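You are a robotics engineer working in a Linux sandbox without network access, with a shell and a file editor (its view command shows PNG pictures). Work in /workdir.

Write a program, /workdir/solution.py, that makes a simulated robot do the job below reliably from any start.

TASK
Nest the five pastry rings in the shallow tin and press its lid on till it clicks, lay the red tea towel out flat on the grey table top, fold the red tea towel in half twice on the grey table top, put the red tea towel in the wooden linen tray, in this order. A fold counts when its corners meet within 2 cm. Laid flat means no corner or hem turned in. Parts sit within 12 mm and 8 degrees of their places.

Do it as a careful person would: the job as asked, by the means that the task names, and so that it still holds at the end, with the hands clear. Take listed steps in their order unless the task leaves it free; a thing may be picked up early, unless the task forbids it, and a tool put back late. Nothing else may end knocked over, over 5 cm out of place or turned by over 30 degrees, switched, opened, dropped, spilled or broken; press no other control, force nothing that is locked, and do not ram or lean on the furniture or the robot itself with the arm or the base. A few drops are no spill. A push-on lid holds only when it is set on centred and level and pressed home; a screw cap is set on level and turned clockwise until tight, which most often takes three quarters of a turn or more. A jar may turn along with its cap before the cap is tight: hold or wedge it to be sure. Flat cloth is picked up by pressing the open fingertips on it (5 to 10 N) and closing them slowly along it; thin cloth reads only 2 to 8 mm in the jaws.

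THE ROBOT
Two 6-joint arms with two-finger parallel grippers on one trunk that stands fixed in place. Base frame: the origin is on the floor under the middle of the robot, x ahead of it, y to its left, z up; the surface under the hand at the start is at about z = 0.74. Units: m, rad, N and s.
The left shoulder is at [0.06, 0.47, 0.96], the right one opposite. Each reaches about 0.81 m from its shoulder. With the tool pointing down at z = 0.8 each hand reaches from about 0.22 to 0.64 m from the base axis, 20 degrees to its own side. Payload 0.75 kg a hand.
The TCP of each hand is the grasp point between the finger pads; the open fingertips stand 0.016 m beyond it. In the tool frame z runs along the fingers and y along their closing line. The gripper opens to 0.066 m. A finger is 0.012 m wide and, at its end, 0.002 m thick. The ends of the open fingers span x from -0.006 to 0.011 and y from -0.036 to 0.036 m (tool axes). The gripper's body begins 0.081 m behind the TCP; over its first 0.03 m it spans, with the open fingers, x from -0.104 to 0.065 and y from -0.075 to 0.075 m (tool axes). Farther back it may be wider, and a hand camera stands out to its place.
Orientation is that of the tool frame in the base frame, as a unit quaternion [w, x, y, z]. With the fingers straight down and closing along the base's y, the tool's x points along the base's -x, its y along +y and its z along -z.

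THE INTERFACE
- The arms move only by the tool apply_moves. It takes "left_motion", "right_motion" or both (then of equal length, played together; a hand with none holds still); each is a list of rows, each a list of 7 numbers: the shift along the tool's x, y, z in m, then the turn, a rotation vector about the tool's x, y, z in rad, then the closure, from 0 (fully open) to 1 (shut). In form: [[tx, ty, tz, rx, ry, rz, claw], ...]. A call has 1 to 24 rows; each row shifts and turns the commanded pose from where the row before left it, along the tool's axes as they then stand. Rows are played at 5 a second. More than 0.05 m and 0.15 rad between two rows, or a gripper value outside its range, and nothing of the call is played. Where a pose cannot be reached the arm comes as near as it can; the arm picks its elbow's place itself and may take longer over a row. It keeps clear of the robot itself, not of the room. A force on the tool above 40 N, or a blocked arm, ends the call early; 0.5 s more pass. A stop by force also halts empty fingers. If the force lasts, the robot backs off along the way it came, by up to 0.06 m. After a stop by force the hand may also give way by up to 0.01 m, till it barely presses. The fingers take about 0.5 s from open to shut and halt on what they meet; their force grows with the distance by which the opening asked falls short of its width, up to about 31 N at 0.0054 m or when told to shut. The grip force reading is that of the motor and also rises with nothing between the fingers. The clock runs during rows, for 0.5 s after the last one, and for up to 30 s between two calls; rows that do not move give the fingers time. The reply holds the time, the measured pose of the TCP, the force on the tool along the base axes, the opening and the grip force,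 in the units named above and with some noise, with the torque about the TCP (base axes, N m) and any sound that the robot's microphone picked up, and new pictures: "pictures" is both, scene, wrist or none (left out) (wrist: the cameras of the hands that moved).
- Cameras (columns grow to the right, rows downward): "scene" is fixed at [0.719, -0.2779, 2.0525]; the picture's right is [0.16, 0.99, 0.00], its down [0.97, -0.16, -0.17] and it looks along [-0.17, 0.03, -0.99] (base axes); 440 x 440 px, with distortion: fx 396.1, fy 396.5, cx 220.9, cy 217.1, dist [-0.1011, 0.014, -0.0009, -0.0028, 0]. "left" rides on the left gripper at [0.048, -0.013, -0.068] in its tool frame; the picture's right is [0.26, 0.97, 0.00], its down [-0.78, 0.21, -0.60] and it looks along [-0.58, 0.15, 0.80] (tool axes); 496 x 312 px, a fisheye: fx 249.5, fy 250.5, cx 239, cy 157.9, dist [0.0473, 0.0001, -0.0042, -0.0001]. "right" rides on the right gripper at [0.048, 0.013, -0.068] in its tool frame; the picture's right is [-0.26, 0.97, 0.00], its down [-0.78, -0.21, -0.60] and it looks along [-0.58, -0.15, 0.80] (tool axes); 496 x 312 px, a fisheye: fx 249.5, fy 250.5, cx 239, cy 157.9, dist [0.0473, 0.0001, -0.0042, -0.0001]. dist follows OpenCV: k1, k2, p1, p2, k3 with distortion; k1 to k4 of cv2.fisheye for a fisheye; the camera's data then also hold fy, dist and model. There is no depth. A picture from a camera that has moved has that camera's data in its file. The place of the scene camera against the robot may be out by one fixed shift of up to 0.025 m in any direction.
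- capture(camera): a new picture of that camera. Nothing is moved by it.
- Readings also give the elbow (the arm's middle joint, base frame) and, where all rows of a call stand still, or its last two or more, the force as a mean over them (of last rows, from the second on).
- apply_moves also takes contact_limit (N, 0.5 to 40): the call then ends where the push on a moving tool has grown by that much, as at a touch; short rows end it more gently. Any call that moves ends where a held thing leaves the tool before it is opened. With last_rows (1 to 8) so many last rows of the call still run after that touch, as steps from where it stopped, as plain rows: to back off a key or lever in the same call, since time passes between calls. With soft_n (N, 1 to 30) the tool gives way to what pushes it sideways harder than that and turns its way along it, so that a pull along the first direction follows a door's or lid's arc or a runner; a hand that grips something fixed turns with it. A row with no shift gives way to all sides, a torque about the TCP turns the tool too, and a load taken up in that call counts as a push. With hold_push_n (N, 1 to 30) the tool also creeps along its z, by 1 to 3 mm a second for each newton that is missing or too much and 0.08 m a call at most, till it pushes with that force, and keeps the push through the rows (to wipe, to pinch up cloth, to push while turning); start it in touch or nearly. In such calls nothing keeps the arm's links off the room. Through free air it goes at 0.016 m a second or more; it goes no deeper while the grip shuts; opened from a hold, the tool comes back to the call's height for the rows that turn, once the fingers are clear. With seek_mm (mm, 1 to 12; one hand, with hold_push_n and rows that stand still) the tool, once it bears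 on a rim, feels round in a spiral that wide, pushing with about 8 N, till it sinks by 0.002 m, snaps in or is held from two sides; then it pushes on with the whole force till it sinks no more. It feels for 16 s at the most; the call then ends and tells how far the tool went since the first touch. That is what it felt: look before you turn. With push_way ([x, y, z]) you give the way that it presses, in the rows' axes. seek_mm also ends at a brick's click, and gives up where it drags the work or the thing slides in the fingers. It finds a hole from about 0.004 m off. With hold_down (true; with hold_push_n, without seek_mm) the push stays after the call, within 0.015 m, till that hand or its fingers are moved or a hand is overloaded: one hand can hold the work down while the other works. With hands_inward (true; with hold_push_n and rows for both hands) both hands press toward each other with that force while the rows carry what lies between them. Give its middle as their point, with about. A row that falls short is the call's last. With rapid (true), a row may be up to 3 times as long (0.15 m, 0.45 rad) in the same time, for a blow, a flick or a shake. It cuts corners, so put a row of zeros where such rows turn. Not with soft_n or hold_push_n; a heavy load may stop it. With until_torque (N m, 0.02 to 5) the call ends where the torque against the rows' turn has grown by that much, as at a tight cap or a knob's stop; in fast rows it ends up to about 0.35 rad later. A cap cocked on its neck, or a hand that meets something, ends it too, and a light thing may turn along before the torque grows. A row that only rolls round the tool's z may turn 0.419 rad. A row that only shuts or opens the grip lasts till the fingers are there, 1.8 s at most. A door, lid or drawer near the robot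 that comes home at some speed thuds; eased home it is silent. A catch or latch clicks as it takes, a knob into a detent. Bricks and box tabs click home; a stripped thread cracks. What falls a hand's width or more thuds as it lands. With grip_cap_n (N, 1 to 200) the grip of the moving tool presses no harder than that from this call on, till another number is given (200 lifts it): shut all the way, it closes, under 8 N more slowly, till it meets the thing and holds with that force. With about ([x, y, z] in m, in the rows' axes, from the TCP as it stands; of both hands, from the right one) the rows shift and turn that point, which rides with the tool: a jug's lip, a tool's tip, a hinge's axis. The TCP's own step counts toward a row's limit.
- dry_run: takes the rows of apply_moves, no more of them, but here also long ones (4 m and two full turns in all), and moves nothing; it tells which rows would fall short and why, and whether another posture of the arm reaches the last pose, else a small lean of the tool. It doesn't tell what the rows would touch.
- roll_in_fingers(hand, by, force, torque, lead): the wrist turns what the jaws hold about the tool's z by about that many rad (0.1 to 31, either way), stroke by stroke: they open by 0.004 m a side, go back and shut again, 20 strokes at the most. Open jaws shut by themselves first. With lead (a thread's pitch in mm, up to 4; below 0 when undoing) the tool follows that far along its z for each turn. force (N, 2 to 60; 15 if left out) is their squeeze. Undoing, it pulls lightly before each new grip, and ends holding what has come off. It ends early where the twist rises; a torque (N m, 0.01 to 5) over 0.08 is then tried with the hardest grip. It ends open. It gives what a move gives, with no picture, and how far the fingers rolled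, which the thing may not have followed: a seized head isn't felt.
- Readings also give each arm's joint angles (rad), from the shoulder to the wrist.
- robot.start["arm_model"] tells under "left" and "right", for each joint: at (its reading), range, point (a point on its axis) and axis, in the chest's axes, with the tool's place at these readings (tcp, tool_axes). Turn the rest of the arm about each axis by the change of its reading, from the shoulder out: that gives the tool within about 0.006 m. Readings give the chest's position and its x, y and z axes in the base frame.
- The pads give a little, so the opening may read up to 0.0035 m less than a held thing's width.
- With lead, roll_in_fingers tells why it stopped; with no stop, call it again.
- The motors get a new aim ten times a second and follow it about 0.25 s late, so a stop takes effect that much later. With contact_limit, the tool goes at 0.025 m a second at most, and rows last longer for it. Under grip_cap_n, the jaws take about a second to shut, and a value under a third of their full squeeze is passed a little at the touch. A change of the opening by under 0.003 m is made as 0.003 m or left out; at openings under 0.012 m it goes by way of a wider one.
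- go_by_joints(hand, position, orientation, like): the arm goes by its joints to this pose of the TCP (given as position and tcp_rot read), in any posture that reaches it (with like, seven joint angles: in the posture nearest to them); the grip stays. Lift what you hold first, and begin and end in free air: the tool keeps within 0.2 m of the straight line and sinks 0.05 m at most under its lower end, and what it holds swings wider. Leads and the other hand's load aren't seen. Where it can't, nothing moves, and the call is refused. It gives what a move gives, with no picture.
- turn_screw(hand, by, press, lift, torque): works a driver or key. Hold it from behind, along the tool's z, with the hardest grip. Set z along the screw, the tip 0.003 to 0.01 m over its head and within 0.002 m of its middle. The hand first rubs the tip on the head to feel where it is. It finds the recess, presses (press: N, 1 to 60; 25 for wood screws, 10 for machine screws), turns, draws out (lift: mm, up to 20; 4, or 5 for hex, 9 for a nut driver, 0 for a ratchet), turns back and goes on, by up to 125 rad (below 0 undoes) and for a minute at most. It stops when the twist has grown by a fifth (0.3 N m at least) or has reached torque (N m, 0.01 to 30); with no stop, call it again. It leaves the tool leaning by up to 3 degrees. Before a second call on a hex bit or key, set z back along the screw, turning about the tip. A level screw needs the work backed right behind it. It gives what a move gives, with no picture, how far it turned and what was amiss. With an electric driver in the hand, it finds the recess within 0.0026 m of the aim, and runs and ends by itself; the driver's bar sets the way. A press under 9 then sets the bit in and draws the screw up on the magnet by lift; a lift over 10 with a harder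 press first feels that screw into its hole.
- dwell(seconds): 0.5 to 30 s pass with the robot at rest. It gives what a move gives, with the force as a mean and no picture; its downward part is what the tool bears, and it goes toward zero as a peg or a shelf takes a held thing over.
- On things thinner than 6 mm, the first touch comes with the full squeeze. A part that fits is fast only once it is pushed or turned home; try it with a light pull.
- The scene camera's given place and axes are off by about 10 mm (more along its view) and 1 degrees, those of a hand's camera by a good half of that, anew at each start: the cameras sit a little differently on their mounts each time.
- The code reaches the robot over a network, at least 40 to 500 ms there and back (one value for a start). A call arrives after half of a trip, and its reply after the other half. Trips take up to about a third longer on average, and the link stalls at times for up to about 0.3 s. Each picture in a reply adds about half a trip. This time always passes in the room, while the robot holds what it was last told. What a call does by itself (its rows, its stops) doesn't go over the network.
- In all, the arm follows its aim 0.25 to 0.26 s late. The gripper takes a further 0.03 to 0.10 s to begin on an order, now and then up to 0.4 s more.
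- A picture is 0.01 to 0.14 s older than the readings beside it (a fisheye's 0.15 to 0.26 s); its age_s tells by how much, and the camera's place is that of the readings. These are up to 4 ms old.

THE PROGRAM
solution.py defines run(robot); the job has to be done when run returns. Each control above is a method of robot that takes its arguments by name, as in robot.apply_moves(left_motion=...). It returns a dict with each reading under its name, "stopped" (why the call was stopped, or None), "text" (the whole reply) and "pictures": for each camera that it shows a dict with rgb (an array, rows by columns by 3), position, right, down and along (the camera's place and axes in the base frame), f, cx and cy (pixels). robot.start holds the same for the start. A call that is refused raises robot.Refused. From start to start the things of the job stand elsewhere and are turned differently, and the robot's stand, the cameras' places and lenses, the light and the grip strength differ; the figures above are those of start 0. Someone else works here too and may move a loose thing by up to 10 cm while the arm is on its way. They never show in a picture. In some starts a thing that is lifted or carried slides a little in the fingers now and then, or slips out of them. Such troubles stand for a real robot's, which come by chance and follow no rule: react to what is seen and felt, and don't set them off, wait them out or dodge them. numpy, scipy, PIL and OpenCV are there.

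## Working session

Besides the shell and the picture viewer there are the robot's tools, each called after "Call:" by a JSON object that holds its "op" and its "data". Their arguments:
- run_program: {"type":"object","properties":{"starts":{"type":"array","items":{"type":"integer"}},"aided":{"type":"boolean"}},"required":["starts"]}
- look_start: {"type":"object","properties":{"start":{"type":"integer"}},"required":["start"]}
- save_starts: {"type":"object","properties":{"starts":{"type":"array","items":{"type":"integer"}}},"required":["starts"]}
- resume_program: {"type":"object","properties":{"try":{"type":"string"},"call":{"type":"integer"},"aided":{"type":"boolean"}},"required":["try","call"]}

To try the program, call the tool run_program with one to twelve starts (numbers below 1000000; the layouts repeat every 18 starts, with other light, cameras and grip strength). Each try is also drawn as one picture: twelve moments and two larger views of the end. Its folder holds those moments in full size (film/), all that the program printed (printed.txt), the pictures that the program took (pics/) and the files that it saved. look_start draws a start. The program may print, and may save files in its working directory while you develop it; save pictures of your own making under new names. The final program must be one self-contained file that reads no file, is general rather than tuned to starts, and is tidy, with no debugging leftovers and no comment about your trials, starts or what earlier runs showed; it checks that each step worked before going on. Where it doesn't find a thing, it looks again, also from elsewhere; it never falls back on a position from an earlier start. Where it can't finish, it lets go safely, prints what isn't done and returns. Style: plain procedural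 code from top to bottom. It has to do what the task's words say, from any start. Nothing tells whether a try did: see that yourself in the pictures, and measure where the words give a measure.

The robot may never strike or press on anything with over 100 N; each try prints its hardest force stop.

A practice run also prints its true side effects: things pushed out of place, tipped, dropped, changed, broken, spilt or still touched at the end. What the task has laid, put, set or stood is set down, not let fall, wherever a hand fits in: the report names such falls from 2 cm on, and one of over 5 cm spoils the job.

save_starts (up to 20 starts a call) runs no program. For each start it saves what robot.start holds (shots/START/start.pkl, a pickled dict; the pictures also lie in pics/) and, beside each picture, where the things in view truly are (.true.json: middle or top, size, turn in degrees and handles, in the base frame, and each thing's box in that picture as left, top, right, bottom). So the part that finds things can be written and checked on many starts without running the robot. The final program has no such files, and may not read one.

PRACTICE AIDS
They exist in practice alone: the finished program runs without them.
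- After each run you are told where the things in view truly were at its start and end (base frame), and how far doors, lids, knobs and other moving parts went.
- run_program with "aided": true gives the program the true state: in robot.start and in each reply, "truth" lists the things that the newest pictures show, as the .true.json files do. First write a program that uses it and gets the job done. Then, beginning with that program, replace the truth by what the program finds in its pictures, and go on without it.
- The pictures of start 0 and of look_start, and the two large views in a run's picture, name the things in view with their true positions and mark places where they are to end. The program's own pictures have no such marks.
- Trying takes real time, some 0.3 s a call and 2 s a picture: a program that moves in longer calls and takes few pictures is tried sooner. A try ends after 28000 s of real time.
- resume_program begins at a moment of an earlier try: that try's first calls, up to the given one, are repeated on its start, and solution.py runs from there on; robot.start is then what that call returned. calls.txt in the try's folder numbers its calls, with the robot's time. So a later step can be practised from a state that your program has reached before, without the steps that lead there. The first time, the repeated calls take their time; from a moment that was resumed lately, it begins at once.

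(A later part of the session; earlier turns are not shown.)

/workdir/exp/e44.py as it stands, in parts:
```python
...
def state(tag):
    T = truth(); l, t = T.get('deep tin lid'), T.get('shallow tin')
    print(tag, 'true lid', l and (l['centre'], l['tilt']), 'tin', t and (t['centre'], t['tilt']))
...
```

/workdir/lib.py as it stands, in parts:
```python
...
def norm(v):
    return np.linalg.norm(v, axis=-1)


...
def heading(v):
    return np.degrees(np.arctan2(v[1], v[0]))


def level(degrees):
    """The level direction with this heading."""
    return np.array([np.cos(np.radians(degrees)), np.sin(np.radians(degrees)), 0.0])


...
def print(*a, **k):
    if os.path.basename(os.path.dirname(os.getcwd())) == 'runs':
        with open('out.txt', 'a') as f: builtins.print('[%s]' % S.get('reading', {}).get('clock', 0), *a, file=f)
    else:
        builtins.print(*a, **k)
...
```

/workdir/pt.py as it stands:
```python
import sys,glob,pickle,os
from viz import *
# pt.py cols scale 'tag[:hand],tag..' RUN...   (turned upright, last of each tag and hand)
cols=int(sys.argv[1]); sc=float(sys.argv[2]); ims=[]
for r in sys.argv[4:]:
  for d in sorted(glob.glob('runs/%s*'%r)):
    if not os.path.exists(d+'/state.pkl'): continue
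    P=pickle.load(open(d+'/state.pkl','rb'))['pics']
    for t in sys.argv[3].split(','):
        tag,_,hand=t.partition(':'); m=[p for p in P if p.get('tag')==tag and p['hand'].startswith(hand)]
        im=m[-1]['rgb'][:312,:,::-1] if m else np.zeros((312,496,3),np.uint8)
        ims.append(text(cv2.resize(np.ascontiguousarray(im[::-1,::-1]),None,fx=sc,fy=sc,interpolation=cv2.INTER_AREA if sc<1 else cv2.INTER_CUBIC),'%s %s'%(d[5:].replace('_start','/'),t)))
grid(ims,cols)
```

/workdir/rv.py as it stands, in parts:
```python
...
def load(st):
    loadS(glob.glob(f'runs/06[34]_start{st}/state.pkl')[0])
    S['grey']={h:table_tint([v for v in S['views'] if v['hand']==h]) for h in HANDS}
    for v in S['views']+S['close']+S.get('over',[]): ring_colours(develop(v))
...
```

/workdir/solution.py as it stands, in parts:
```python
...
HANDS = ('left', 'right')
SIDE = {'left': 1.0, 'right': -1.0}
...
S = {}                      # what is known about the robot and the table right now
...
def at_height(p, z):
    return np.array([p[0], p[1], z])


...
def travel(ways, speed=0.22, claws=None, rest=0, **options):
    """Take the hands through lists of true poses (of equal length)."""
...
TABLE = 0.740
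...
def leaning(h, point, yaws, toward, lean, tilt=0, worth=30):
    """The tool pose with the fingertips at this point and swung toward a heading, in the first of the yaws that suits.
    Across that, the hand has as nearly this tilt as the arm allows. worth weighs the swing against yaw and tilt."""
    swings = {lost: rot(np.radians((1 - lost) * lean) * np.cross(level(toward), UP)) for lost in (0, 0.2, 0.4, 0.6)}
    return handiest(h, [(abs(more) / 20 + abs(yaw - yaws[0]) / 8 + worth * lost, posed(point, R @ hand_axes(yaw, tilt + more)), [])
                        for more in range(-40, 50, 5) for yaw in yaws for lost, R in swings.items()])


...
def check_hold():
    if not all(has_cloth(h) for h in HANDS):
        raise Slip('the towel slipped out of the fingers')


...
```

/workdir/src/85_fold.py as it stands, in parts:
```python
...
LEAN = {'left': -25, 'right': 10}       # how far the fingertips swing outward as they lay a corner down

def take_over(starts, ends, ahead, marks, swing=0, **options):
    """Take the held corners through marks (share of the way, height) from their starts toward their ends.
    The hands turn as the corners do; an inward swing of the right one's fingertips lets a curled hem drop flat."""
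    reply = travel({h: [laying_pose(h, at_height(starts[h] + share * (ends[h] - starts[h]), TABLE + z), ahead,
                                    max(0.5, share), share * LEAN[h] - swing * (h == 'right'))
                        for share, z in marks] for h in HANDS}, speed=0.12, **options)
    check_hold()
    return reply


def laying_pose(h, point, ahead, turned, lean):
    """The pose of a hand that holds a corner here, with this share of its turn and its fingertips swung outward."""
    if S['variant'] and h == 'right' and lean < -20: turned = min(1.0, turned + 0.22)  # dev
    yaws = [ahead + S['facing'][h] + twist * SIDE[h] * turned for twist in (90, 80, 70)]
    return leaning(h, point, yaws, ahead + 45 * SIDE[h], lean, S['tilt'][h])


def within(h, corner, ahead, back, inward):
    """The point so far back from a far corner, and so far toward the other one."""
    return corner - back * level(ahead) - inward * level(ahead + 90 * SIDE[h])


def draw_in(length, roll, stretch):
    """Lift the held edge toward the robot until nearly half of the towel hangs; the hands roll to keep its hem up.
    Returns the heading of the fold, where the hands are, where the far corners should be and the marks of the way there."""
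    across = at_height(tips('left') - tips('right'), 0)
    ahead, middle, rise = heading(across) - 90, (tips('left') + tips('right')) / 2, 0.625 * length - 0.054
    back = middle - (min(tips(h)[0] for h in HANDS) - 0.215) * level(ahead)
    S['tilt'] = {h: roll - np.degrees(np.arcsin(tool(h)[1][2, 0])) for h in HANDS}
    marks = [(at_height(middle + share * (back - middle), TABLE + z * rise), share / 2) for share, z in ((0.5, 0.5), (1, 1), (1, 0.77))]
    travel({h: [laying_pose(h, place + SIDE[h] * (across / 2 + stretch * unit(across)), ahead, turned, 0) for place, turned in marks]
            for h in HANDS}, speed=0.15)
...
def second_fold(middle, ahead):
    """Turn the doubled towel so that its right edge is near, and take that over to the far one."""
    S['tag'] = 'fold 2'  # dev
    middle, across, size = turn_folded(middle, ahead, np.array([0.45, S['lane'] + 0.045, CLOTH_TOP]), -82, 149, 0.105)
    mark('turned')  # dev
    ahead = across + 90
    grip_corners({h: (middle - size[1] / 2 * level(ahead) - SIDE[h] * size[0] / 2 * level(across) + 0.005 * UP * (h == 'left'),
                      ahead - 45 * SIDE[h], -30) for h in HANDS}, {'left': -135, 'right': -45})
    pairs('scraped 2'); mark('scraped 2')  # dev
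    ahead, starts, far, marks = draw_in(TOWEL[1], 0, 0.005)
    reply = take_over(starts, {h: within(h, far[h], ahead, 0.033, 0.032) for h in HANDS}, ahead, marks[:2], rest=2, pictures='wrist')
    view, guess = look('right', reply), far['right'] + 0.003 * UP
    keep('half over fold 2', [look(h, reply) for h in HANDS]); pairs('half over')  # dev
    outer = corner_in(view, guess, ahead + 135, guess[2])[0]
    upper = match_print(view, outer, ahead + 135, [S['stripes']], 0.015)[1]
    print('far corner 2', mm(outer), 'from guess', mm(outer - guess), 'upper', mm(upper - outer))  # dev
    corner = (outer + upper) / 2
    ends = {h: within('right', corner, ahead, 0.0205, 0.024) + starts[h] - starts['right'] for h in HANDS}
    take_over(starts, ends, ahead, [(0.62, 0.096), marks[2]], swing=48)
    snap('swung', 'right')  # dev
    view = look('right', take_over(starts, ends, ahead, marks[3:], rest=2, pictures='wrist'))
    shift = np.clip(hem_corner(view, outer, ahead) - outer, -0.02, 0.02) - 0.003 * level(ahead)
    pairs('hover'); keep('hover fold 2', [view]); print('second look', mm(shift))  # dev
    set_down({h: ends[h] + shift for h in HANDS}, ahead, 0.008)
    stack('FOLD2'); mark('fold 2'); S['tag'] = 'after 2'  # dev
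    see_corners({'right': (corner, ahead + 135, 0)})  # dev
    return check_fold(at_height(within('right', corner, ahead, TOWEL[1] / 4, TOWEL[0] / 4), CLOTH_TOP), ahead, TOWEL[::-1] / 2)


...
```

```bash
cd /workdir && python3 pt.py 8 0.48 'swung:right,hover fold 2:right,after 2:right,tray:right' 135_start38 135_start44 135_start46 135_start52 135_start62 135_start64 135_start41 135_start43 135_start45 135_start47 135_start51 135_start53
```

```text
(no output)
```

View /workdir/v/a.png

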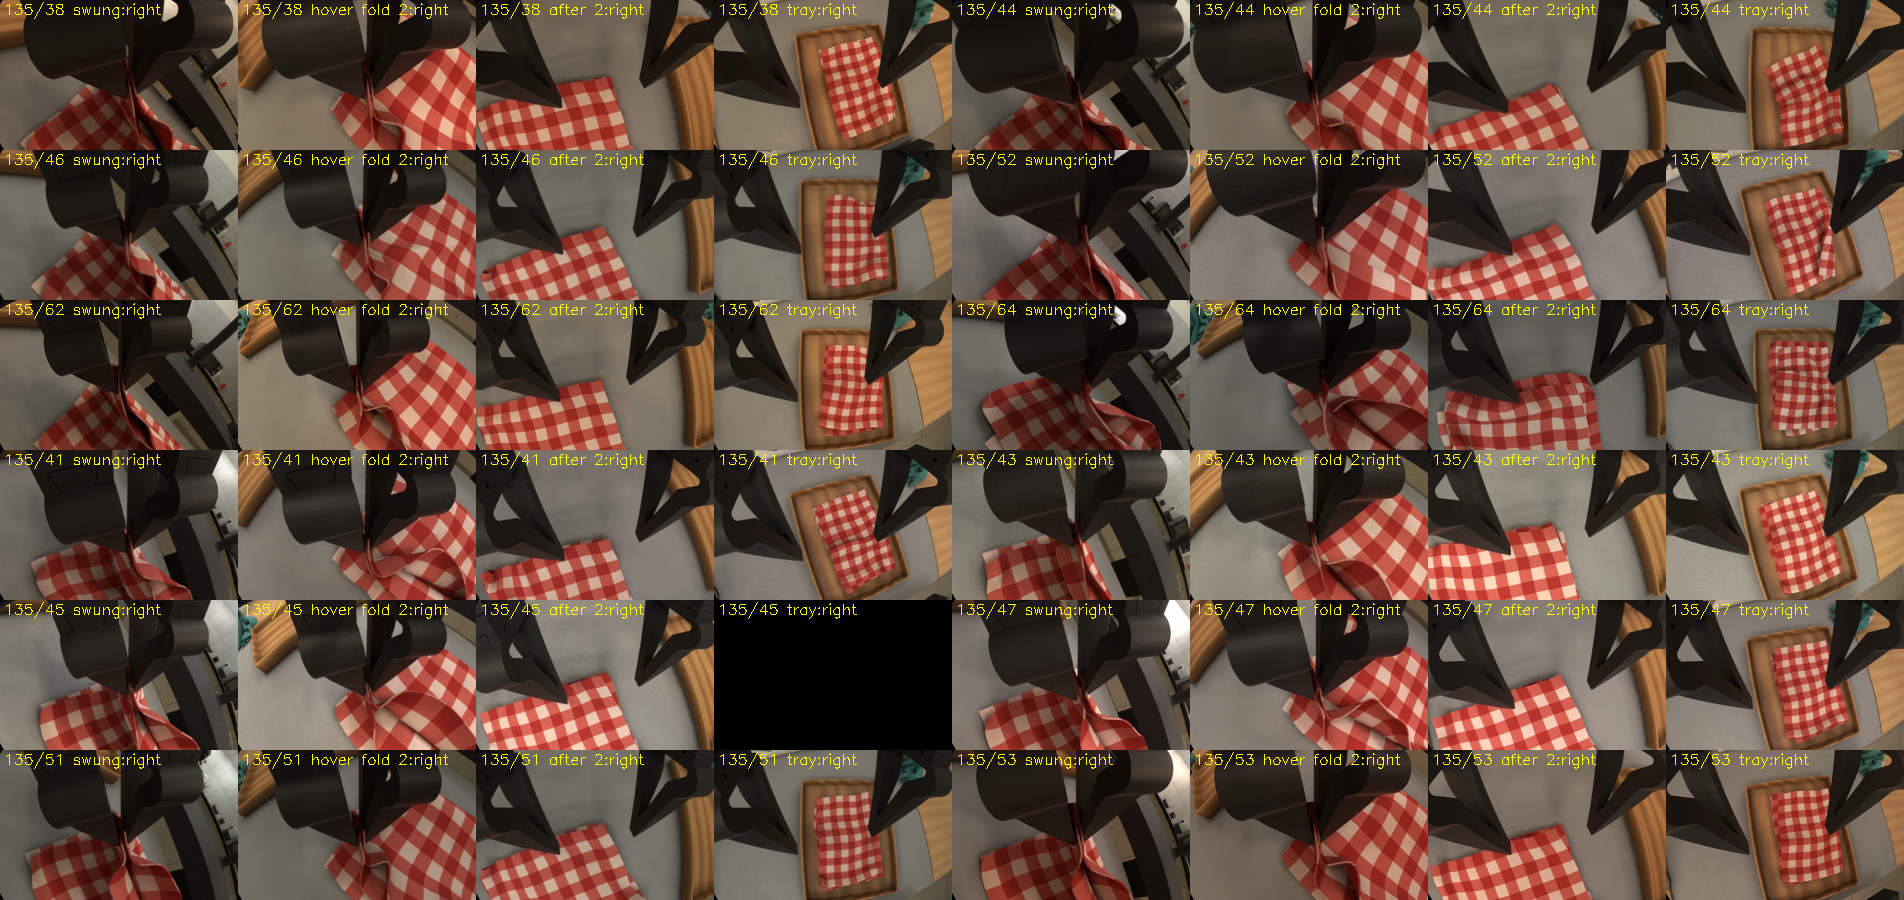

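```bash
cd /workdir && python3 t194.py 135; grep -v "^\[[0-9.]*\] \(MARK\|tray\)" runs/135_start64/out.txt | awk -F'[][]' '$2>220 && $2<425' | cut -c1-200
```

```text
skew, w-yaw, yaw, aheadABC, latABC, D ahead, D side
[[   -3     2    -2    -6   -10    -8     6     7     2   117   112 13538]
 [   -2    10     3    -7   -10   -15    -7    -4    -3   137   110 13543]
 [   -1    10     6    -3    -1    -2     2     8     2   131   115 13541]
 [   -1     8    -2    -8   -10   -19     0     2    -2   119   137 13553]
 [   -1     6     0    -5    -6   -13    -4   -10   -13   119   101 13547]
 [    0    10     4    -3    -4     0    -6    -8    -5   106   100 13552]
 [    4     2   -10    -2    -1    -3     2    -6    -6   141    57 13544]
 [    4     1    -9    -4    -1     2    -2    -5    -7    95   125 13546]
 [    4     3    -9    -3    -2    -4    -5    -6    -4   150   108 13551]
 [    5     4   -10    -1    -9   -16     2    -1    -3   110   105 13562]]
[[ 1.   -0.54 -0.86  0.7   0.45  0.24 -0.12 -0.45 -0.31  0.02 -0.31]
 [-0.54  1.    0.84 -0.29 -0.16 -0.22 -0.43  0.06  0.1   0.13  0.2 ]
 [-0.86  0.84  1.   -0.42 -0.17 -0.04 -0.17  0.29  0.23 -0.03  0.28]
 [ 0.02  0.13 -0.03 -0.08  0.17 -0.1  -0.12  0.03  0.13  1.   -0.39]
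 [-0.31  0.2   0.28 -0.51 -0.35 -0.26 -0.05  0.41  0.33 -0.39  1.  ]]
[222.6] flat near 0.245 towel [[0.243, 0.015, 0.741], [0.242, -0.333, 0.741], [0.734, -0.367, 0.743], [0.755, -0.015, 0.741]] open 1.0 top 0.753
[222.6] flat? [[0.243, 0.015], [0.24, -0.334], [0.734, -0.368], [0.758, -0.017]] sides [0.348 0.495 0.352 0.516] tucked [np.False_, np.False_, np.False_, np.False_] area 1.01 scores [0.93 0.94 0.94 0.
[226.8] corners fold 1 {'left': ([0.2436, 0.0147, 0.743], -45, 0.94), 'right': ([0.2398, -0.3342, 0.743], 54, 0.96)}
[226.8] fold 1 A-D [-512, 30, 0] B-C [-492, 34, -2] C [734, -367, 743] D [755, -15, 741] top 0.753 open 1.0 spread 622
[253.9] scraped [1, 1] [('left', 0.0022, 29.1), ('right', 0.0022, 28.5)]
[253.9] stripes 0 0
[253.9] scraped 1 A-D [-469, -7, 37] B-C [-468, 70, 23] C [728, -362, 744] D [744, -10, 741] top 0.795 open 0.96 spread 570
[257.8] drawn in A-D [-316, 15, 207] B-C [-308, 90, 198] C [524, -379, 744] D [533, -28, 741] top 0.97 open 0.66 spread 519
[261.9] half over A-D [-98, 11, 96] B-C [-88, 89, 82] C [524, -379, 744] D [533, -28, 741] top 0.855 open 0.52 spread 384
[261.9] far corners [('0.056', [536, -29, 743], [-9, -35, 0]), ('0.046', [528, -382, 743], [-13, -38, 0])]
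[261.9] excess 0 span 285
[267.5] over A-D [-46, -19, 31] B-C [-13, 53, 11] C [504, -381, 744] D [534, -29, 741] top 0.792 open 0.46 spread 353
[272.1] backing off right -8.0
[272.9] pinned A-D [-45, -19, 34] B-C [-17, 51, 0] C [507, -378, 743] D [534, -29, 741] top 0.794 open 0.46 spread 350
[274.3] left open A-D [-23, -16, 22] B-C [-17, 50, 0] C [507, -378, 743] D [534, -29, 741] top 0.771 open 0.46 spread 350
[276.7] left gone A-D [-25, -11, 19] B-C [-17, 50, -1] C [507, -378, 744] D [534, -29, 741] top 0.771 open 0.46 spread 350
[276.7] down A-D [-25, -11, 19] B-C [-17, 50, -1] C [507, -378, 744] D [534, -29, 741] top 0.771 open 0.46 spread 350
[276.7] pin off [-1, 0, 4]
[278.5] opened A-D [-25, -11, 19] B-C [-9, 49, 13] C [499, -377, 745] D [534, -29, 741] top 0.764 open 0.46 spread 350
[281.3] eased A-D [-24, -10, 19] B-C [-2, 36, 21] C [507, -379, 744] D [534, -30, 741] top 0.765 open 0.47 spread 350
[283.3] combed A-D [-24, -11, 19] B-C [-1, 29, 21] C [508, -379, 744] D [534, -30, 741] top 0.765 open 0.47 spread 350
[287.3] FOLD1 A-D [-24, -10, 19] B-C [-3, 33, 21] C [510, -380, 743] D [534, -30, 741] top 0.764 open 0.47 spread 351
[301.0] folded 417 -209 [0.244  0.3672] -3.6522293090820312
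[310.4] backing off right -7.399999999999999
[340.8] folded 455 -117 [0.2483 0.3676] -85.15599966049194
[340.8] turned A-D [-15, 23, 19] B-C [31, 10, 21] C [291, -242, 743] D [641, -206, 741] top 0.764 open 0.48 spread 352
[344.9] corners fold 2 {'left': ([0.2579, -0.0111, 0.748], -38, 0.97), 'right': ([0.2917, -0.244, 0.743], 49, 0.84)}
[344.9] fold 2 A-D [-15, 23, 19] B-C [31, 10, 21] C [291, -242, 743] D [641, -206, 741] top 0.764 open 0.48 spread 352
[362.7] a move fell short: stopped in row 6 (right hand): the held thing left the tool; the commanded pose is now the measured one
[371.6] scraped [2, 2] [('left', 0.0026, 29.4), ('right', 0.0023, 29.1)]
[371.6] scraped 2 A-D [-16, 23, 19] B-C [12, -9, 18] C [330, -207, 781] D [635, -204, 741] top 0.799 open 0.44 spread 308
[374.7] drawn in A-D [-28, -40, 15] B-C [0, -15, 17] C [251, -226, 882] D [467, -225, 741] top 0.899 open 0.35 spread 268
[377.6] half over A-D [-28, -40, 15] B-C [-2, -15, 19] C [343, -206, 850] D [467, -225, 741] top 0.869 open 0.29 spread 180
[377.6] far corner 2 [467, -225, 746] from guess [-8, -11, 0] upper [-4, -15, 0]
[384.7] hover A-D [-27, -42, 15] B-C [-10, -13, 17] C [426, -213, 801] D [467, -225, 741] top 0.819 open 0.25 spread 92
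[384.7] second look [-15, -21, 0]
[388.4] over A-D [-24, -45, 13] B-C [-13, -15, 13] C [421, -235, 768] D [466, -229, 741] top 0.791 open 0.24 spread 74
[390.1] a move fell short: ["row 4 (row 4: the arm can't take that pose from this posture; short by 0.004 m and 0.087 rad)"]
[390.1] pinned A-D [-28, -40, 17] B-C [-14, -16, 11] C [419, -235, 760] D [462, -231, 741] top 0.791 open 0.24 spread 67
[391.6] left open A-D [-29, -40, 17] B-C [-14, -15, 11] C [419, -236, 760] D [463, -231, 741] top 0.794 open 0.24 spread 68
[394.0] left gone A-D [-29, -40, 17] B-C [-14, -15, 11] C [419, -236, 760] D [463, -231, 741] top 0.791 open 0.24 spread 68
[394.0] down A-D [-29, -40, 17] B-C [-14, -15, 11] C [419, -236, 760] D [463, -231, 741] top 0.791 open 0.24 spread 68
[394.0] pin off [0, 2, 11]
[396.4] opened A-D [-25, -46, 13] B-C [-9, -21, 18] C [445, -249, 761] D [465, -238, 741] top 0.792 open 0.26 spread 58
[399.5] eased A-D [-26, -46, 14] B-C [-10, -11, 30] C [453, -254, 747] D [465, -239, 741] top 0.792 open 0.26 spread 55
[401.5] combed A-D [-23, -47, 12] B-C [7, -27, -1] C [452, -257, 746] D [465, -239, 741] top 0.792 open 0.27 spread 54
[404.6] FOLD2 A-D [-21, -47, 8] B-C [9, -28, -3] C [449, -260, 744] D [464, -240, 741] top 0.792 open 0.27 spread 52
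[404.6] STACK FOLD2 A,B,C from D [[-21, -47, 8], [-6, -48, 0], [-15, -20, 3]] spread 52 xy 51
[420.4] folded 383 -154 [0.1828 0.276 ] -2.1211013793945312
```

```bash
cd /workdir && python3 pt.py 4 0.8 'fold 1:right,half over fold 1:right,half over fold 1:left,over fold 1:right,after 1:right,after 1:left,folded:right,fold 2:right,fold 2:left,half over fold 2:right,hover fold 2:right,after 2:right' 135_start64
```

```text
(no output)
```

View /workdir/v/a.png

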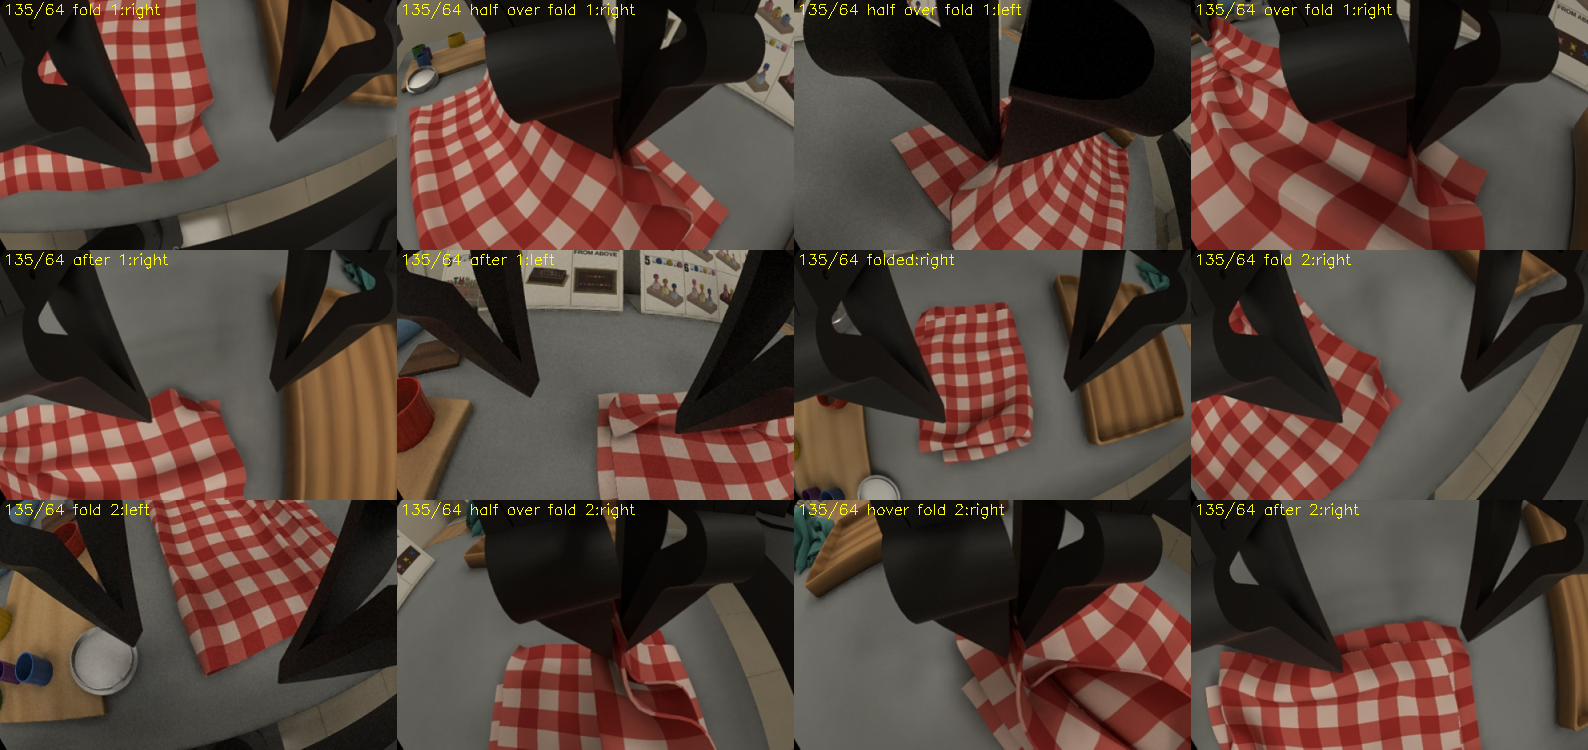

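```bash
cd /workdir && cat > t197.py <<'E'
import sys,glob,pickle,re
from lib import *
rows=[]
for r in sys.argv[1:]:
  for d in sorted(glob.glob('runs/%s_start*'%r)):
    if not os.path.exists(d+'/state.pkl'): continue
    st=pickle.load(open(d+'/state.pkl','rb')); P={p[0]:p for p in st.get('pairs',[])}; out=open(d+'/out.txt').read()
    m=re.search(r"far corners (.*)",out)
    if not m or 'FOLD2' not in P: continue
    f=eval(m.group(1)); dev=(np.array(f[0][2])+f[1][2])/2
    c=np.array(eval(re.findall(r"flat\? (\[\[.*?\]\])",out)[-1]))
    a=heading(np.r_[c[0]-c[1]+c[3]-c[2],0])-90; ax=(c[2]+c[3]-c[0]-c[1])/2
    shear=1000*ax@level(a+90)[:2]; side=norm(c-np.roll(c,-1,0))*1000
    k=P['FOLD1'][2]; q=P['FOLD2'][2]
    rows.append((dev[1],shear,a,side[1],side[3],*(1000*(k[0]-k[3]))[:2],*(1000*(k[1]-k[2]))[:2],1000*max(norm((u-v)[:2]) for u in q for v in q),int(r)*100+int(d[-2:])))
rows=np.array(sorted(rows)); np.set_printoptions(suppress=True,linewidth=150)
print('lateral dev, shear, heading, right side, left side, A, B, spread2'); print(rows.round(0).astype(int))
print(np.corrcoef(rows[:,:-1].T)[[0,1,3]].round(2))
E
python3 t197.py 133 134 135
```

```text
lateral dev, shear, heading, right side, left side, A, B, spread2
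[[  -36   -14    -2   495   516   -24   -10    -3    33    51 13564]
 [  -33    -4    -1   502   515    -9    -6   -12    13    19 13441]
 [  -30     1     1   510   512    -8    -3   -14    12    17 13349]
 [  -24     5     1   512   518   -11    -2   -11    14     4 13372]
 [  -22    -9    -1   511   513   -16    -6   -11     8    12 13444]
 [  -22    -3     1   502   519    -5    -3    -5    11    10 13553]
 [  -21    -6     1   499   514    -2   -13   -16     9    16 13344]
 [  -21    -2     2   506   516   -15   -10    -7     8    10 13547]
 [  -20    10     1   511   497    -9    -4    -9    10     9 13538]
 [  -18     3     1   512   516   -18    -6   -14    14    18 13464]
 [  -14     8     1   515   524     0    -7   -13    24     9 13361]
 [  -11     1     1   516   508   -17    -2   -10    14    24 13543]
 [  -11     1     2   511   515   -20    -3   -15    18    11 13546]
 [   -9     4     0   514   511     1   -15    -5    18    18 13336]
 [   -6    -8     1   511   516    -3   -11    -9    22    26 13343]
 [   -6    12     1   509   512    -7    -2    -6    19     9 13436]
 [   -4     5    -1   515   523   -15    -7    -3    11    28 13443]
 [   -2    -1     1   512   508   -11    -7   -21    14    36 13447]
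 [   -1     1     1   511   508   -13    -7   -20    21    20 13345]
 [    0     1     2   516   518   -15    -2   -26    12    26 13346]
 [    0     4     2   510   523    -9    -7   -28    22    17 13551]
 [    0     1     0   508   517    -9   -10   -13    15    14 13544]
 [    3    -2     1   509   510    -9     0    -5    19     9 13448]
 [    3     0     2   511   514    -8     1   -17    19    14 13545]
 [    3     2    -1   511   518   -20     1   -34    10    26 13451]
 [    3     3     1   516   519    -9    -7   -13    19    11 13338]
 [    4    15    -1   498   512    -2    -6   -16    14    10 13552]
 [    5     4     0   511   518    -7    -7   -18    15    15 13446]
 [    8    -1     0   509   512    -6     2   -18    19    20 13462]
 [    9     0     0   503   517    -2    -7    -8     9    10 13562]
 [    9     6     1   514   509   -12    -5    -7    17    10 13463]
 [    9    12     0   492   513    -9     0   -23    16    11 13339]
 [   14    -1     1   503   512   -10    -2   -19    22    32 13445]
 [   15     5     0   507   512   -12    -2   -18    22     9 13541]
 [   19    10     1   510   503   -16    -6   -15    12   220 13347]]
[[ 1.    0.45  0.1   0.1  -0.12  0.13  0.3  -0.39  0.1   0.26]
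 [ 0.45  1.    0.19  0.14 -0.21  0.23  0.26 -0.16 -0.12  0.09]
 [ 0.1   0.14  0.49  1.    0.02 -0.11  0.05 -0.01 -0.09  0.02]]
```

```bash
cd /workdir && python3 - <<'E'
p='src/85_fold.py'; s=open(p).read()
old=s[s.index('def take_over('):s.index('def within(')]
new='''def laying_pose(h, point, ahead, turned, lean):
    """The pose of a hand that holds a corner here, with this share of its turn and its fingertips swung outward."""
    yaws = [ahead + S['facing'][h] + twist * SIDE[h] * turned for twist in (90, 80, 70)]
    return leaning(h, point, yaws, ahead + 45 * SIDE[h], lean, S['tilt'][h])


def take_over(starts, ends, ahead, marks, unfurl=False, **options):
    """Take the held corners through marks (share of the way, height) from their starts toward their ends.
    The hands turn as the corners do. To unfurl a curled hem, the right one turns early and swings its fingertips inward."""
    def pose(h, share, z):
        point = at_height(starts[h] + share * (ends[h] - starts[h]), TABLE + z)
        if unfurl and h == 'right':
            return laying_pose(h, point, ahead, share + 0.22, -41)
        return laying_pose(h, point, ahead, max(0.5, share), share * LEAN[h])

    reply = travel({h: [pose(h, *place) for place in marks] for h in HANDS}, speed=0.12, **options)
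    check_hold()
    return reply


'''
s=s.replace(old,new).replace("marks[2]], swing=48)","marks[2]], unfurl=True)").replace("ahead, 0.0205, 0.024)","ahead, 0.02, 0.024)")
open(p,'w').write(s)
E
./build.sh && python3 lint.py; grep -n "variant\|# dev\|S\['tag'\]" solution.py; wc -l solution.py; cat src/60_nest.py | grep -v '# dev$' | sed -n 1,250p
```

```text
unused settle_both {'R'}
unused bear_down {'R'}
unused scrape {'p'}
unused top set()
long [1924]
2129 solution.py


# ---------------------------------------------------------------- nesting the rings and closing the tin

ARM = 'left'                # the arm on whose side they lie
PAD_X = 0.0035              # the middle of the finger pads in the tool's x
ABOVE_ALL = 0.835           # a height of the TCP at which the empty hand clears the things
CARRY = 0.803               # a height of its foot at which a carried thing clears the others
TIN_FLOOR = 0.004
KNOB = (0.047, 0.022)       # height and width
BODY = np.array([[x, y, z] for z, back, side in ((-0.081, -0.104, 0.075), (-0.06, 0.035, 0.03))
                 for x in np.linspace(back, 0.065, 5) for y in np.linspace(-side, side, 5)])
OVERVIEW = [(0.27, 0.29, 0, -20), (0.27, 0.17, -20, -20), (0.27, 0.05, -20, -20), (0.37, 0.11, -20, -20),
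            (0.42, 0.17, -40, -20), (0.52, 0.17, -40, 0), (0.57, 0.23, 20, -10), (0.45, 0.30, 10, -15)]


def viewing(h, point, R, distance):
    """Where the TCP is when its camera sees this point well, just above the fingers."""
    return point - R @ (S['mount'][h][0] + distance * unit([-0.47, 0.1 * SIDE[h], 0.88]))


def held_pose(view=None):
    p, R = view['tool'] if view else tool(ARM)
    return p + R @ S['held'][1], R @ S['held'][2]


def picture(reply=None):
    """A picture from the working hand; what that hand holds is masked."""
    view = ring_colours(look(ARM, reply))
    view['with held'] = view['free'].copy()
    if S['held']:
        foot, axis = held_pose(view)
        a = np.linspace(0, 2 * np.pi, 32)
        for _, r, low, high in TUBES[S['held'][0]]:
            hull = [np.c_[(r + 0.001) * np.cos(a), (r + 0.001) * np.sin(a), z + 0 * a] for z in (low, high)]
            cover(view, foot + np.concatenate(hull) @ swing(UP, axis).T, view['free'])
    return view


def safe_height():
    """How high the TCP has to be for the hand, and what it holds, to pass over the things."""
    if not S['held']:
        return ABOVE_ALL
    return max(ABOVE_ALL, CARRY + norm(S['held'][1]))


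def fly_and_look(pose, **options):
    return picture(fly(ARM, pose, safe_height(), rest=2, pictures='wrist', **options))


def overview(shift=0.0):
    views = []
    for x, y, yaw, tilt in OVERVIEW:
        R = hand_axes(yaw + 400 * shift, tilt)
        views.append(fly_and_look((viewing(ARM, np.array([x + abs(shift) / 2, y + shift, 0.75]), R, 0.27), R)))
    return views


def others_than(*names):
    held = S['held'][:1] if S['held'] else ()
    return {name: pose for name, pose in S['things'].items() if name not in names + held}


def nested(name):
    if name not in S['things'] or 'tin' not in S['things'] or S['held'] and S['held'][0] == name:
        return False
    (foot, axis), (base, up) = S['things'][name], S['things']['tin']
    return (norm((foot - base)[:2]) < 0.011 and abs(foot[2] - base[2] - TIN_FLOOR) < 0.0045
            and degrees_between(axis, up) < (7 if name == 'red' else 20))


def note(name, pose):
    """Keep where a thing is; the rings in the tin go along with it."""
    if name == 'tin' and name in S['things'] and norm(pose[0] - S['things'][name][0]) > 0.004:
        for ring in list(filter(nested, RINGS)):
            S['things'][ring] = (S['things'][ring][0] + pose[0] - S['things'][name][0], pose[1])
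    S['things'][name] = pose


def candidates(name, views):
    """Poses at which these pictures may show a thing. A filled tin is known by its largest ring."""
    if name == 'tin' and nested('red'):
        return [(foot - TIN_FLOOR * axis, axis) for (foot, axis), _ in search_round('red', views, {})[:2]]
    return [pose for pose, score in search_round(name, views, others_than(name))[:3] if score > 0.7 * SEEN]


def close_look(point, yaw, distance=0.14, tilt=5):
    """A picture of a point from near by, with about this heading and tilt of the hand."""
    choices = []
    for turn in (0, -20, 20, -40, 40, -70, 70):
        for lean in range(-30, 46, 5):
            R = hand_axes(yaw + turn, lean)
            pose = raised((viewing(ARM, point, R, distance), R), safe_height())
            choices.append((abs(turn) / 40 + abs(lean - tilt) / 30, pose, []))
    return fly_and_look(handiest(ARM, choices))


def confirm(name, pose):
    """Look from two sides, near by, whether a thing is about here, and keep where it is if so."""
    place = middle_of(name, pose)
    views = [close_look(place, heading(place - shoulder(ARM)) + turn) for turn in (40, -10)]
    shown = 'red' if name == 'tin' and nested('red') else name
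    others = others_than(name, shown) if shown == name else {}
    pose, score = fit_round(shown, (pose[0] + TIN_FLOOR * UP * (shown != name), pose[1]), views,
                            (12, 8, 5, 4, 3, 2, 1.5), others)
    if score < SURE:
        pose, score = max((pose, score), best_stance(shown, middle_of(shown, pose), views, others), key=second)
    if min(score - 0.05, fit_round(shown, pose, views[-1:], (1.5,), others)[1]) < SEEN:
        return False
    if shown != name:
        trust = np.diag([0.002, 0.002, 0.0005, 0.01, 0.01, 0.01]) ** 2
        ring, pose = pose, fit_round(name, (pose[0] - TIN_FLOOR * UP, UP), views, (4, 3, 2, 1.5), {shown: pose}, trust)[0]
        note(name, pose)
        note(shown, ring)
    else:
        note(name, pose)
    return True


def locate(name):
    """Find out exactly where a thing is; search the table for it if it is not where it was last seen."""
    if name in S['things'] and confirm(name, S['things'][name]):
        return
    for shift in (0.0, 0.05, -0.05):
        for pose in candidates(name, overview(shift)):
            if confirm(name, pose):
                return
    raise Trouble(f'the {name} part was not found')


def hindrance(name, width):
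    """A cost, for a pose of the hand, that grows as the fingers or the gripper come near other things."""
    shape = np.r_[finger_points(width, 1), finger_points(width, -1), BODY]

    def cost(p, R):
        points = p + shape @ R.T
        ground = np.where(inside(S['board'], points) > -0.003, TABLE + BOARD[2], TABLE)
        rooms = [points[:, 2] - ground + 0.003, np.maximum(S['tub'].query(points[:, :2])[0], points[:, 2] - TUB_TOP)]
        for other, (foot, axis) in others_than(name).items():
            along = (points - foot) @ axis
            across = norm(points - foot - along[:, None] * axis)
            rooms.append(np.maximum(across - TUBES[other][0][1], along - TUBES[other][-1][3]))
        return 300 * max(0.0, 0.007 - np.min(rooms)) + 10 * np.mean(np.min(rooms, axis=0) < 0.003)
    return cost


def holding(size):
    return size - 0.0055 < gap(ARM) < size + 0.004


def take(name, grips, size):
    """Grip a thing in the best of these ways (cost, pose) and lift it. True if it is in the hand."""
    foot, axis = S['things'][name]
    out, width = axis if axis[2] > 0.7 else UP, min(JAW, size + 0.015)
    p, R = handiest(ARM, [(cost, pose, [at_height(pose[0], 0.85)]) for cost, pose in grips], hindrance(name, width))
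    fly(ARM, (p + 0.03 * out, R), ABOVE_ALL, claw=claw_for(width))
    settle(ARM, p + 0.014 * out, R, within=0.0012, tries=2)
    settle(ARM, p, R, within=0.0015, tries=2, speed=0.05)
    jaws({ARM: size + 0.002}, rows=1)
    jaws({ARM: 0.0}, rows=1)
    p, R = tool(ARM)
    S['held'] = (name, R.T @ (foot - p), R.T @ axis)
    travel({ARM: [(p + 0.012 * out, R), (at_height(p, max(safe_height(), p[2] + 0.02)), R)]}, speed=0.12)
    return still_held(size)


def still_held(size):
    """Whether the thing is still in the fingers; they are opened if it is not."""
    if S['held'] and not holding(size):
        S['held'] = None
        jaws({ARM: JAW}, rows=1)
    return bool(S['held'])


def grip_tilt():
    """How far the fingers lean against the held thing's axis, in degrees."""
    return degrees_between(S['held'][2], -UP)


def top_grips(name, height, beyond):
    """Grips across a standing thing's axis at this height, the fingertips reaching so far past it."""
    foot, axis = S['things'][name]
    point, grips = foot + height * axis, []
    for turn in range(-105, 106, 15):
        for tilt in range(-30, 61, 5):
            R = swing(UP, axis) @ hand_axes(heading(point - shoulder(ARM)) + turn, tilt)
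            grips.append((abs(turn) / 200 + abs(tilt) / 25, (point - R @ [PAD_X, 0, TIP - beyond], R)))
    return grips


def side_grips(name):
    """Grips across a lying ring, near its rim, from which the hand can tip it upright."""
    foot, axis = S['things'][name]
    point, grips = foot + (RING_HEIGHT - 0.008) * axis, []
    for roll in range(-20, 21, 5):
        for tilt in range(-35, 30, 5):
            R = rot(np.radians(roll) * axis) @ swing(level(heading(axis)), axis) @ hand_axes(heading(axis), tilt)
            grips.append((abs(roll) / 30 + (tilt + 35) / 20, (point - R @ [PAD_X, 0, TIP - 0.004], R)))
    return grips


def measure_held(view, reaches=(10, 6, 4, 3, 2, 1.5)):
    """Find in a picture how the thing sits in the hand. True if it is seen there."""
    name, (p, R) = S['held'][0], view['tool']
    turned = block_diag(R, R)
    trust = turned @ np.diag([0.004, 0.002, 0.003, 0.04, 0.2, 0.1]) ** 2 @ turned.T
    (foot, axis), score = fit_round(name, held_pose(view), [dict(view, free=view['with held'])], reaches, trust=trust)
    if score > 0.9 * SEEN:
        S['held'] = (name, R.T @ (foot - p), R.T @ axis)
    return score > 0.9 * SEEN


def check_held(view):
    """Measure the held thing, and search wider for it if it has slid in the fingers."""
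    return measure_held(view) or measure_held(view, (30, 22, 16, 10, 6, 4, 3, 2, 1.5))


def upright(foot, R):
    """The tool pose, with axes near R, at which the held thing stands level with its foot here."""
    R = swing(R @ S['held'][2], UP) @ R
    return foot - R @ S['held'][1], R


def placing_axes(foot):
    """The axes with which the hand best sets the held thing down here."""
    poses = {turn: upright(foot, hand_axes(heading(foot - shoulder(ARM)) + turn)) for turn in range(-120, 121, 10)}
    choices = [(abs(turn) / 90, pose, [pose[0] + 0.06 * UP]) for turn, pose in poses.items()]
    return handiest(ARM, choices, hindrance(S['held'][0], gap(ARM) + 0.008))[1]


def let_go(width):
    """Open the fingers and lift them off the thing."""
    jaws({ARM: width}, rows=2)
    S['things'][S['held'][0]] = held_pose()
    S['held'] = None
    p, R = tool(ARM)
    move(ARM, p + 0.018 * UP, R, speed=0.08)
    return picture(move(ARM, p + 0.04 * UP, R, claw=0, rest=1, pictures='wrist'))


def set_aside():
    """Stand the held thing on a free part of the board, leaning as little as the gripper's body allows."""
    name, choices = S['held'][0], []
    radius = TUBES[name][0][1]
    check_held(picture())
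    for spot in plane((0.28, 0.0), (0.5, 0.4), TABLE + BOARD[2], 0.02).reshape(-1, 3):
        room = min([norm((spot - foot)[:2]) - TUBES[other][0][1] for other, (foot, _) in others_than().items()])
        if min(inside(S['board'], spot), room) < radius + 0.012:
            continue
        for yaw in range(-180, 180, 20):
```

```bash
cd /workdir && cat src/60_nest.py | grep -v '# dev$' | sed -n 251,480p
```

```text
            R = upright(spot, hand_axes(yaw))[1]
            lean = max(0.0, degrees_between(-R[:, 2], UP) - 55)
            R = rot(np.radians(lean) * unit(np.cross(-R[:, 2], UP))) @ R
            p = spot + (0.001 + radius * np.sin(np.radians(lean))) * UP - R @ S['held'][1]
            choices.append((-10 * min(room, 0.07), (p, R), [at_height(p, 0.85)]))
    p, R = handiest(ARM, choices, hindrance(name, gap(ARM) + 0.014))
    fly(ARM, (p + 0.02 * UP, R), safe_height() + 0.02)
    settle(ARM, p + 0.006 * UP, R, tries=1, speed=0.06)
    settle(ARM, p, R, within=0.0015, tries=2, speed=0.04)
    let_go(gap(ARM) + 0.014)
    S['things'][name] = (at_height(S['things'][name][0], TABLE + BOARD[2]), UP)


def stand_up(name):
    """Set up a ring that lies on its side. One that has toppled off the board has its foot toward the board."""
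    foot, axis = S['things'][name]
    depths = [inside(S['board'], foot + along * axis) for along in (0, RING_HEIGHT)]
    if depths[1] > depths[0]:
        S['things'][name] = (foot + RING_HEIGHT * axis, -axis)
    if take(name, side_grips(name), 2 * RINGS[name]):
        set_aside()


def seat_tin():
    """Draw the empty tin onto the board with a fingertip if it rests on the board's edge."""
    for _ in range(3):
        foot, axis = S['things']['tin']
        depth = inside(S['board'], foot)
        if degrees_between(axis, UP) < 6 and (depth > 0.013 or foot[2] < TABLE + BOARD[2] / 2):
            return
        spots = [at_height(foot, TABLE + BOARD[2]) + far * level(way)
                 for far in np.arange(0.01, 0.037, 0.002) for way in range(0, 360, 10)]
        rooms = [min(norm((spot - place)[:2]) - TUBES[other][0][1] - 0.035
                     for other, (place, _) in others_than('tin').items()) for spot in spots]
        spot = spots[np.argmax([min(inside(S['board'], spot), 0.022) + 3 * min(room - 0.006, 0)
                                - 0.1 * norm(spot - foot) for spot, room in zip(spots, rooms)])]
        way, z = unit((spot - foot) * [1, 1, 0]), TABLE + BOARD[2] + TIN_FLOOR + 0.002
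        start, end = at_height(foot + 0.018 * way, z), at_height(spot + 0.0245 * way, z)
        choices = [(abs(turn - 90) / 90, (start - R @ [PAD_X, 0, TIP], R), [])
                   for turn, R in ((turn, hand_axes(heading(way) + side * turn)) for turn in (60, 90, 120) for side in (-1, 1))]
        p, R = handiest(ARM, choices, hindrance('tin', 0.0))
        fly(ARM, (p + 0.03 * UP, R), ABOVE_ALL, claw=1)
        settle(ARM, p, R, within=0.0015, tries=2, speed=0.04)
        move(ARM, p + end - start, R, speed=0.04)
        travel({ARM: [(p + end - start - 0.004 * way + 0.004 * UP, R), (at_height(p + end - start, ABOVE_ALL), R)]}, speed=0.1)
        jaws({ARM: JAW}, rows=1)
        S['things']['tin'] = (spot, UP)
        locate('tin')


def measure_target(name, view, reach):
    """Find the tin, or a ring in it, anew in this picture. True if it is there."""
    foot = S['things'][name][0]
    if name in ('tin', 'red'):
        trust = np.diag([0.004, 0.004, 0.0007, 0.01, 0.01, 0.01]) ** 2
        reaches = [r for r in (14, 9, 6, 4, 3, 2, 1.5) if r < 1500 * reach]
        (foot, _), score = fit_round(name, (foot, UP), [view], reaches, others_than(name, 'lid'), trust)
    else:
        foot, score = fit_rim(name, foot, view, reach)
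        if score < SEEN:
            return measure_target('red', view, 0.003) and nested(name)
    if score > SEEN:
        note(name, (foot, UP))
    return score > SEEN


def line_up(goal, R, size):
    """Bring the held thing's foot to this point, by sight. Returns the last picture."""
    for _ in range(4):
        view = picture(settle(ARM, *upright(goal, R), tries=1, speed=0.07, rest=1, pictures='wrist'))
        if not holding(size) or not measure_held(view, (6, 4, 3, 2, 1.5)) or norm((held_pose()[0] - goal)[:2]) < 0.0012:
            break
    return view


def insert(name, target):
    """Lower the held ring into the tin or the next larger ring, and let it go."""
    size = 2 * RINGS[name]
    for _ in range(5):
        rim = S['things'][target][0] + TUBES[target][-1][3] * UP
        R = placing_axes(rim)
        view = fly_and_look(upright(rim + 0.025 * UP + 0.02 * unit(-R[:, 0] * [1, 1, 0]), R))
        if not still_held(size):
            return
        if not check_held(view) or degrees_between(R @ S['held'][2], UP) > 40:
            break
        if not measure_target(target, view, 0.01):
            locate('tin')
            continue
        rim = S['things'][target][0] + TUBES[target][-1][3] * UP
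        view = line_up(rim + 0.005 * UP, R, size)
        if not still_held(size):
            return
        if norm((held_pose()[0] - rim)[:2]) > 0.003:
            continue
        floor = S['things']['tin'][0][2] + TIN_FLOOR
        p, R = upright(at_height(rim, floor + 0.001), R)
        below = -np.min((np.r_[finger_points(size, 1), finger_points(size, -1)] @ R.T)[:, 2])
        p[2] = max(p[2], rim[2] + below + 0.004)
        settle(ARM, *upright(rim - 0.002 * UP, R), tries=1, speed=0.03)
        move(ARM, p, R, speed=0.04)
        if tool(ARM)[0][2] < rim[2] + below + 0.002:
            settle(ARM, p, R, within=0.002, tries=2, speed=0.04)
        if tool(ARM)[0][2] < p[2] + 0.004:
            view = let_go(size + 0.008)
            S['things'][name] = (at_height(rim, floor), UP)
            if not measure_target(name, view, 0.005):
                locate('tin' if name != 'red' else name)
            return
    set_aside()


def nest_rings():
    order = ['tin', *RINGS]
    locate('tin')
    seat_tin()
    for _ in range(14):
        name = next((ring for ring in RINGS if not nested(ring)), None)
        if name is None:
            return
        locate(name)
        depth = 0.0065 if name == 'red' else 0.0045
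        if S['things'][name][1][2] < 0.7:
            stand_up(name)
        elif not nested(name) and take(name, top_grips(name, RING_HEIGHT - depth, depth), 2 * RINGS[name]):
            if grip_tilt() > 32:
                set_aside()
            else:
                insert(name, order[order.index(name) - 1])
    raise Trouble('the rings would not nest')


def press_lid(R):
    """Lower the held lid over the rings onto the tin and press it home. True if it snaps."""
    tin, ring = S['things']['tin'][0], S['things']['red'][0]
    line_up(at_height((tin + ring) / 2, ring[2] + RING_HEIGHT + 0.005), R, KNOB[1])
    if not still_held(KNOB[1]):
        return False
    settle(ARM, *upright(at_height((tin + ring) / 2, ring[2] + RING_HEIGHT - 0.004), R), tries=1, speed=0.03)
    settle(ARM, *upright(tin + 0.017 * UP, R), tries=2, speed=0.03)
    S['heard'] = ''
    for z in np.arange(0.011, -0.03, -0.003):
        snapped = 'snap' in S['heard']
        move(ARM, *upright(tin + z * UP, R), speed=0.03)
        pushing = S['reading'][ARM + '_contact_force'][2]
        if snapped or ARM in S['adrift'] or pushing > (30 if held_pose()[0][2] < tin[2] + 0.012 else 14):
            break
    move(ARM, *tool(ARM), speed=0.05)
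    return 'snap' in S['heard']


def close_tin():
    for _ in range(7):
        if not S['held']:
            locate('tin')
            locate('lid')
            if S['things']['lid'][1][2] < 0.7 or not take('lid', top_grips('lid', KNOB[0], 0.005), KNOB[1]):
                continue
            if grip_tilt() > 43:
                set_aside()
                continue
        tin = S['things']['tin'][0]
        R = placing_axes(tin)
        ahead = unit(-R[:, 0] * [1, 1, 0])
        view = fly_and_look(upright(at_height(tin, CARRY) - 0.07 * R[:, 1] - 0.015 * ahead, R))
        if not still_held(KNOB[1]):
            continue
        check_held(view)
        if not measure_target('red', view, 0.008):
            locate('tin')
            continue
        if not measure_target('tin', view, 0.003):
            note('tin', (S['things']['red'][0] - TIN_FLOOR * UP, UP))
        fly(ARM, upright(at_height(S['things']['tin'][0], CARRY), R), safe_height())
        if press_lid(R):
            let_go(KNOB[1] + 0.015)
            return
    raise Trouble('the lid would not snap on')


def level_frame(views):
    """Tip the arms' frame about the shoulders until the things on the board stand at the board's height."""
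    feet = np.array([foot for foot, axis in S['things'].values() if axis[2] > 0.99 and inside(S['board'], foot) > 0.005])
    if len(feet):
        ahead = feet[:, 0] - shoulder(ARM)[0]
        turn = np.array([0.0, np.clip(np.median((feet[:, 2] - TABLE - BOARD[2]) / ahead), -0.03, 0.03), 0.0])
        for h in HANDS:
            S['errors'][h][15:18] += turn
        for name, (foot, axis) in S['things'].items():
            S['things'][name] = (shoulder(ARM) + rot(turn) @ (foot - shoulder(ARM)), rot(turn) @ axis)
        for view in views:
            place_view(view)


def take_stock(survey_views):
    """Find the board, the tub and, roughly, the rings, the tin and the lid."""
    views = [ring_colours(view) for view in survey_views if view['hand'] == ARM]
    for shift in (0.0, 0.05, -0.05):
        views += overview(shift)
        S['board'] = find_slab(BOARD, views, (0.1, -0.1), (0.7, 0.5))
        if S['board']:
            break
    else:
        raise Trouble('the pastry board was not found')
    for name in (*RINGS, 'tin', 'lid'):
        for pose in candidates(name, views)[:1]:
            S['things'][name] = pose
    level_frame(views + survey_views)
    S['board'] = find_slab(BOARD, views, (0.1, -0.1), (0.7, 0.5)) or S['board']
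    S['tub'] = find_tub(views)
```

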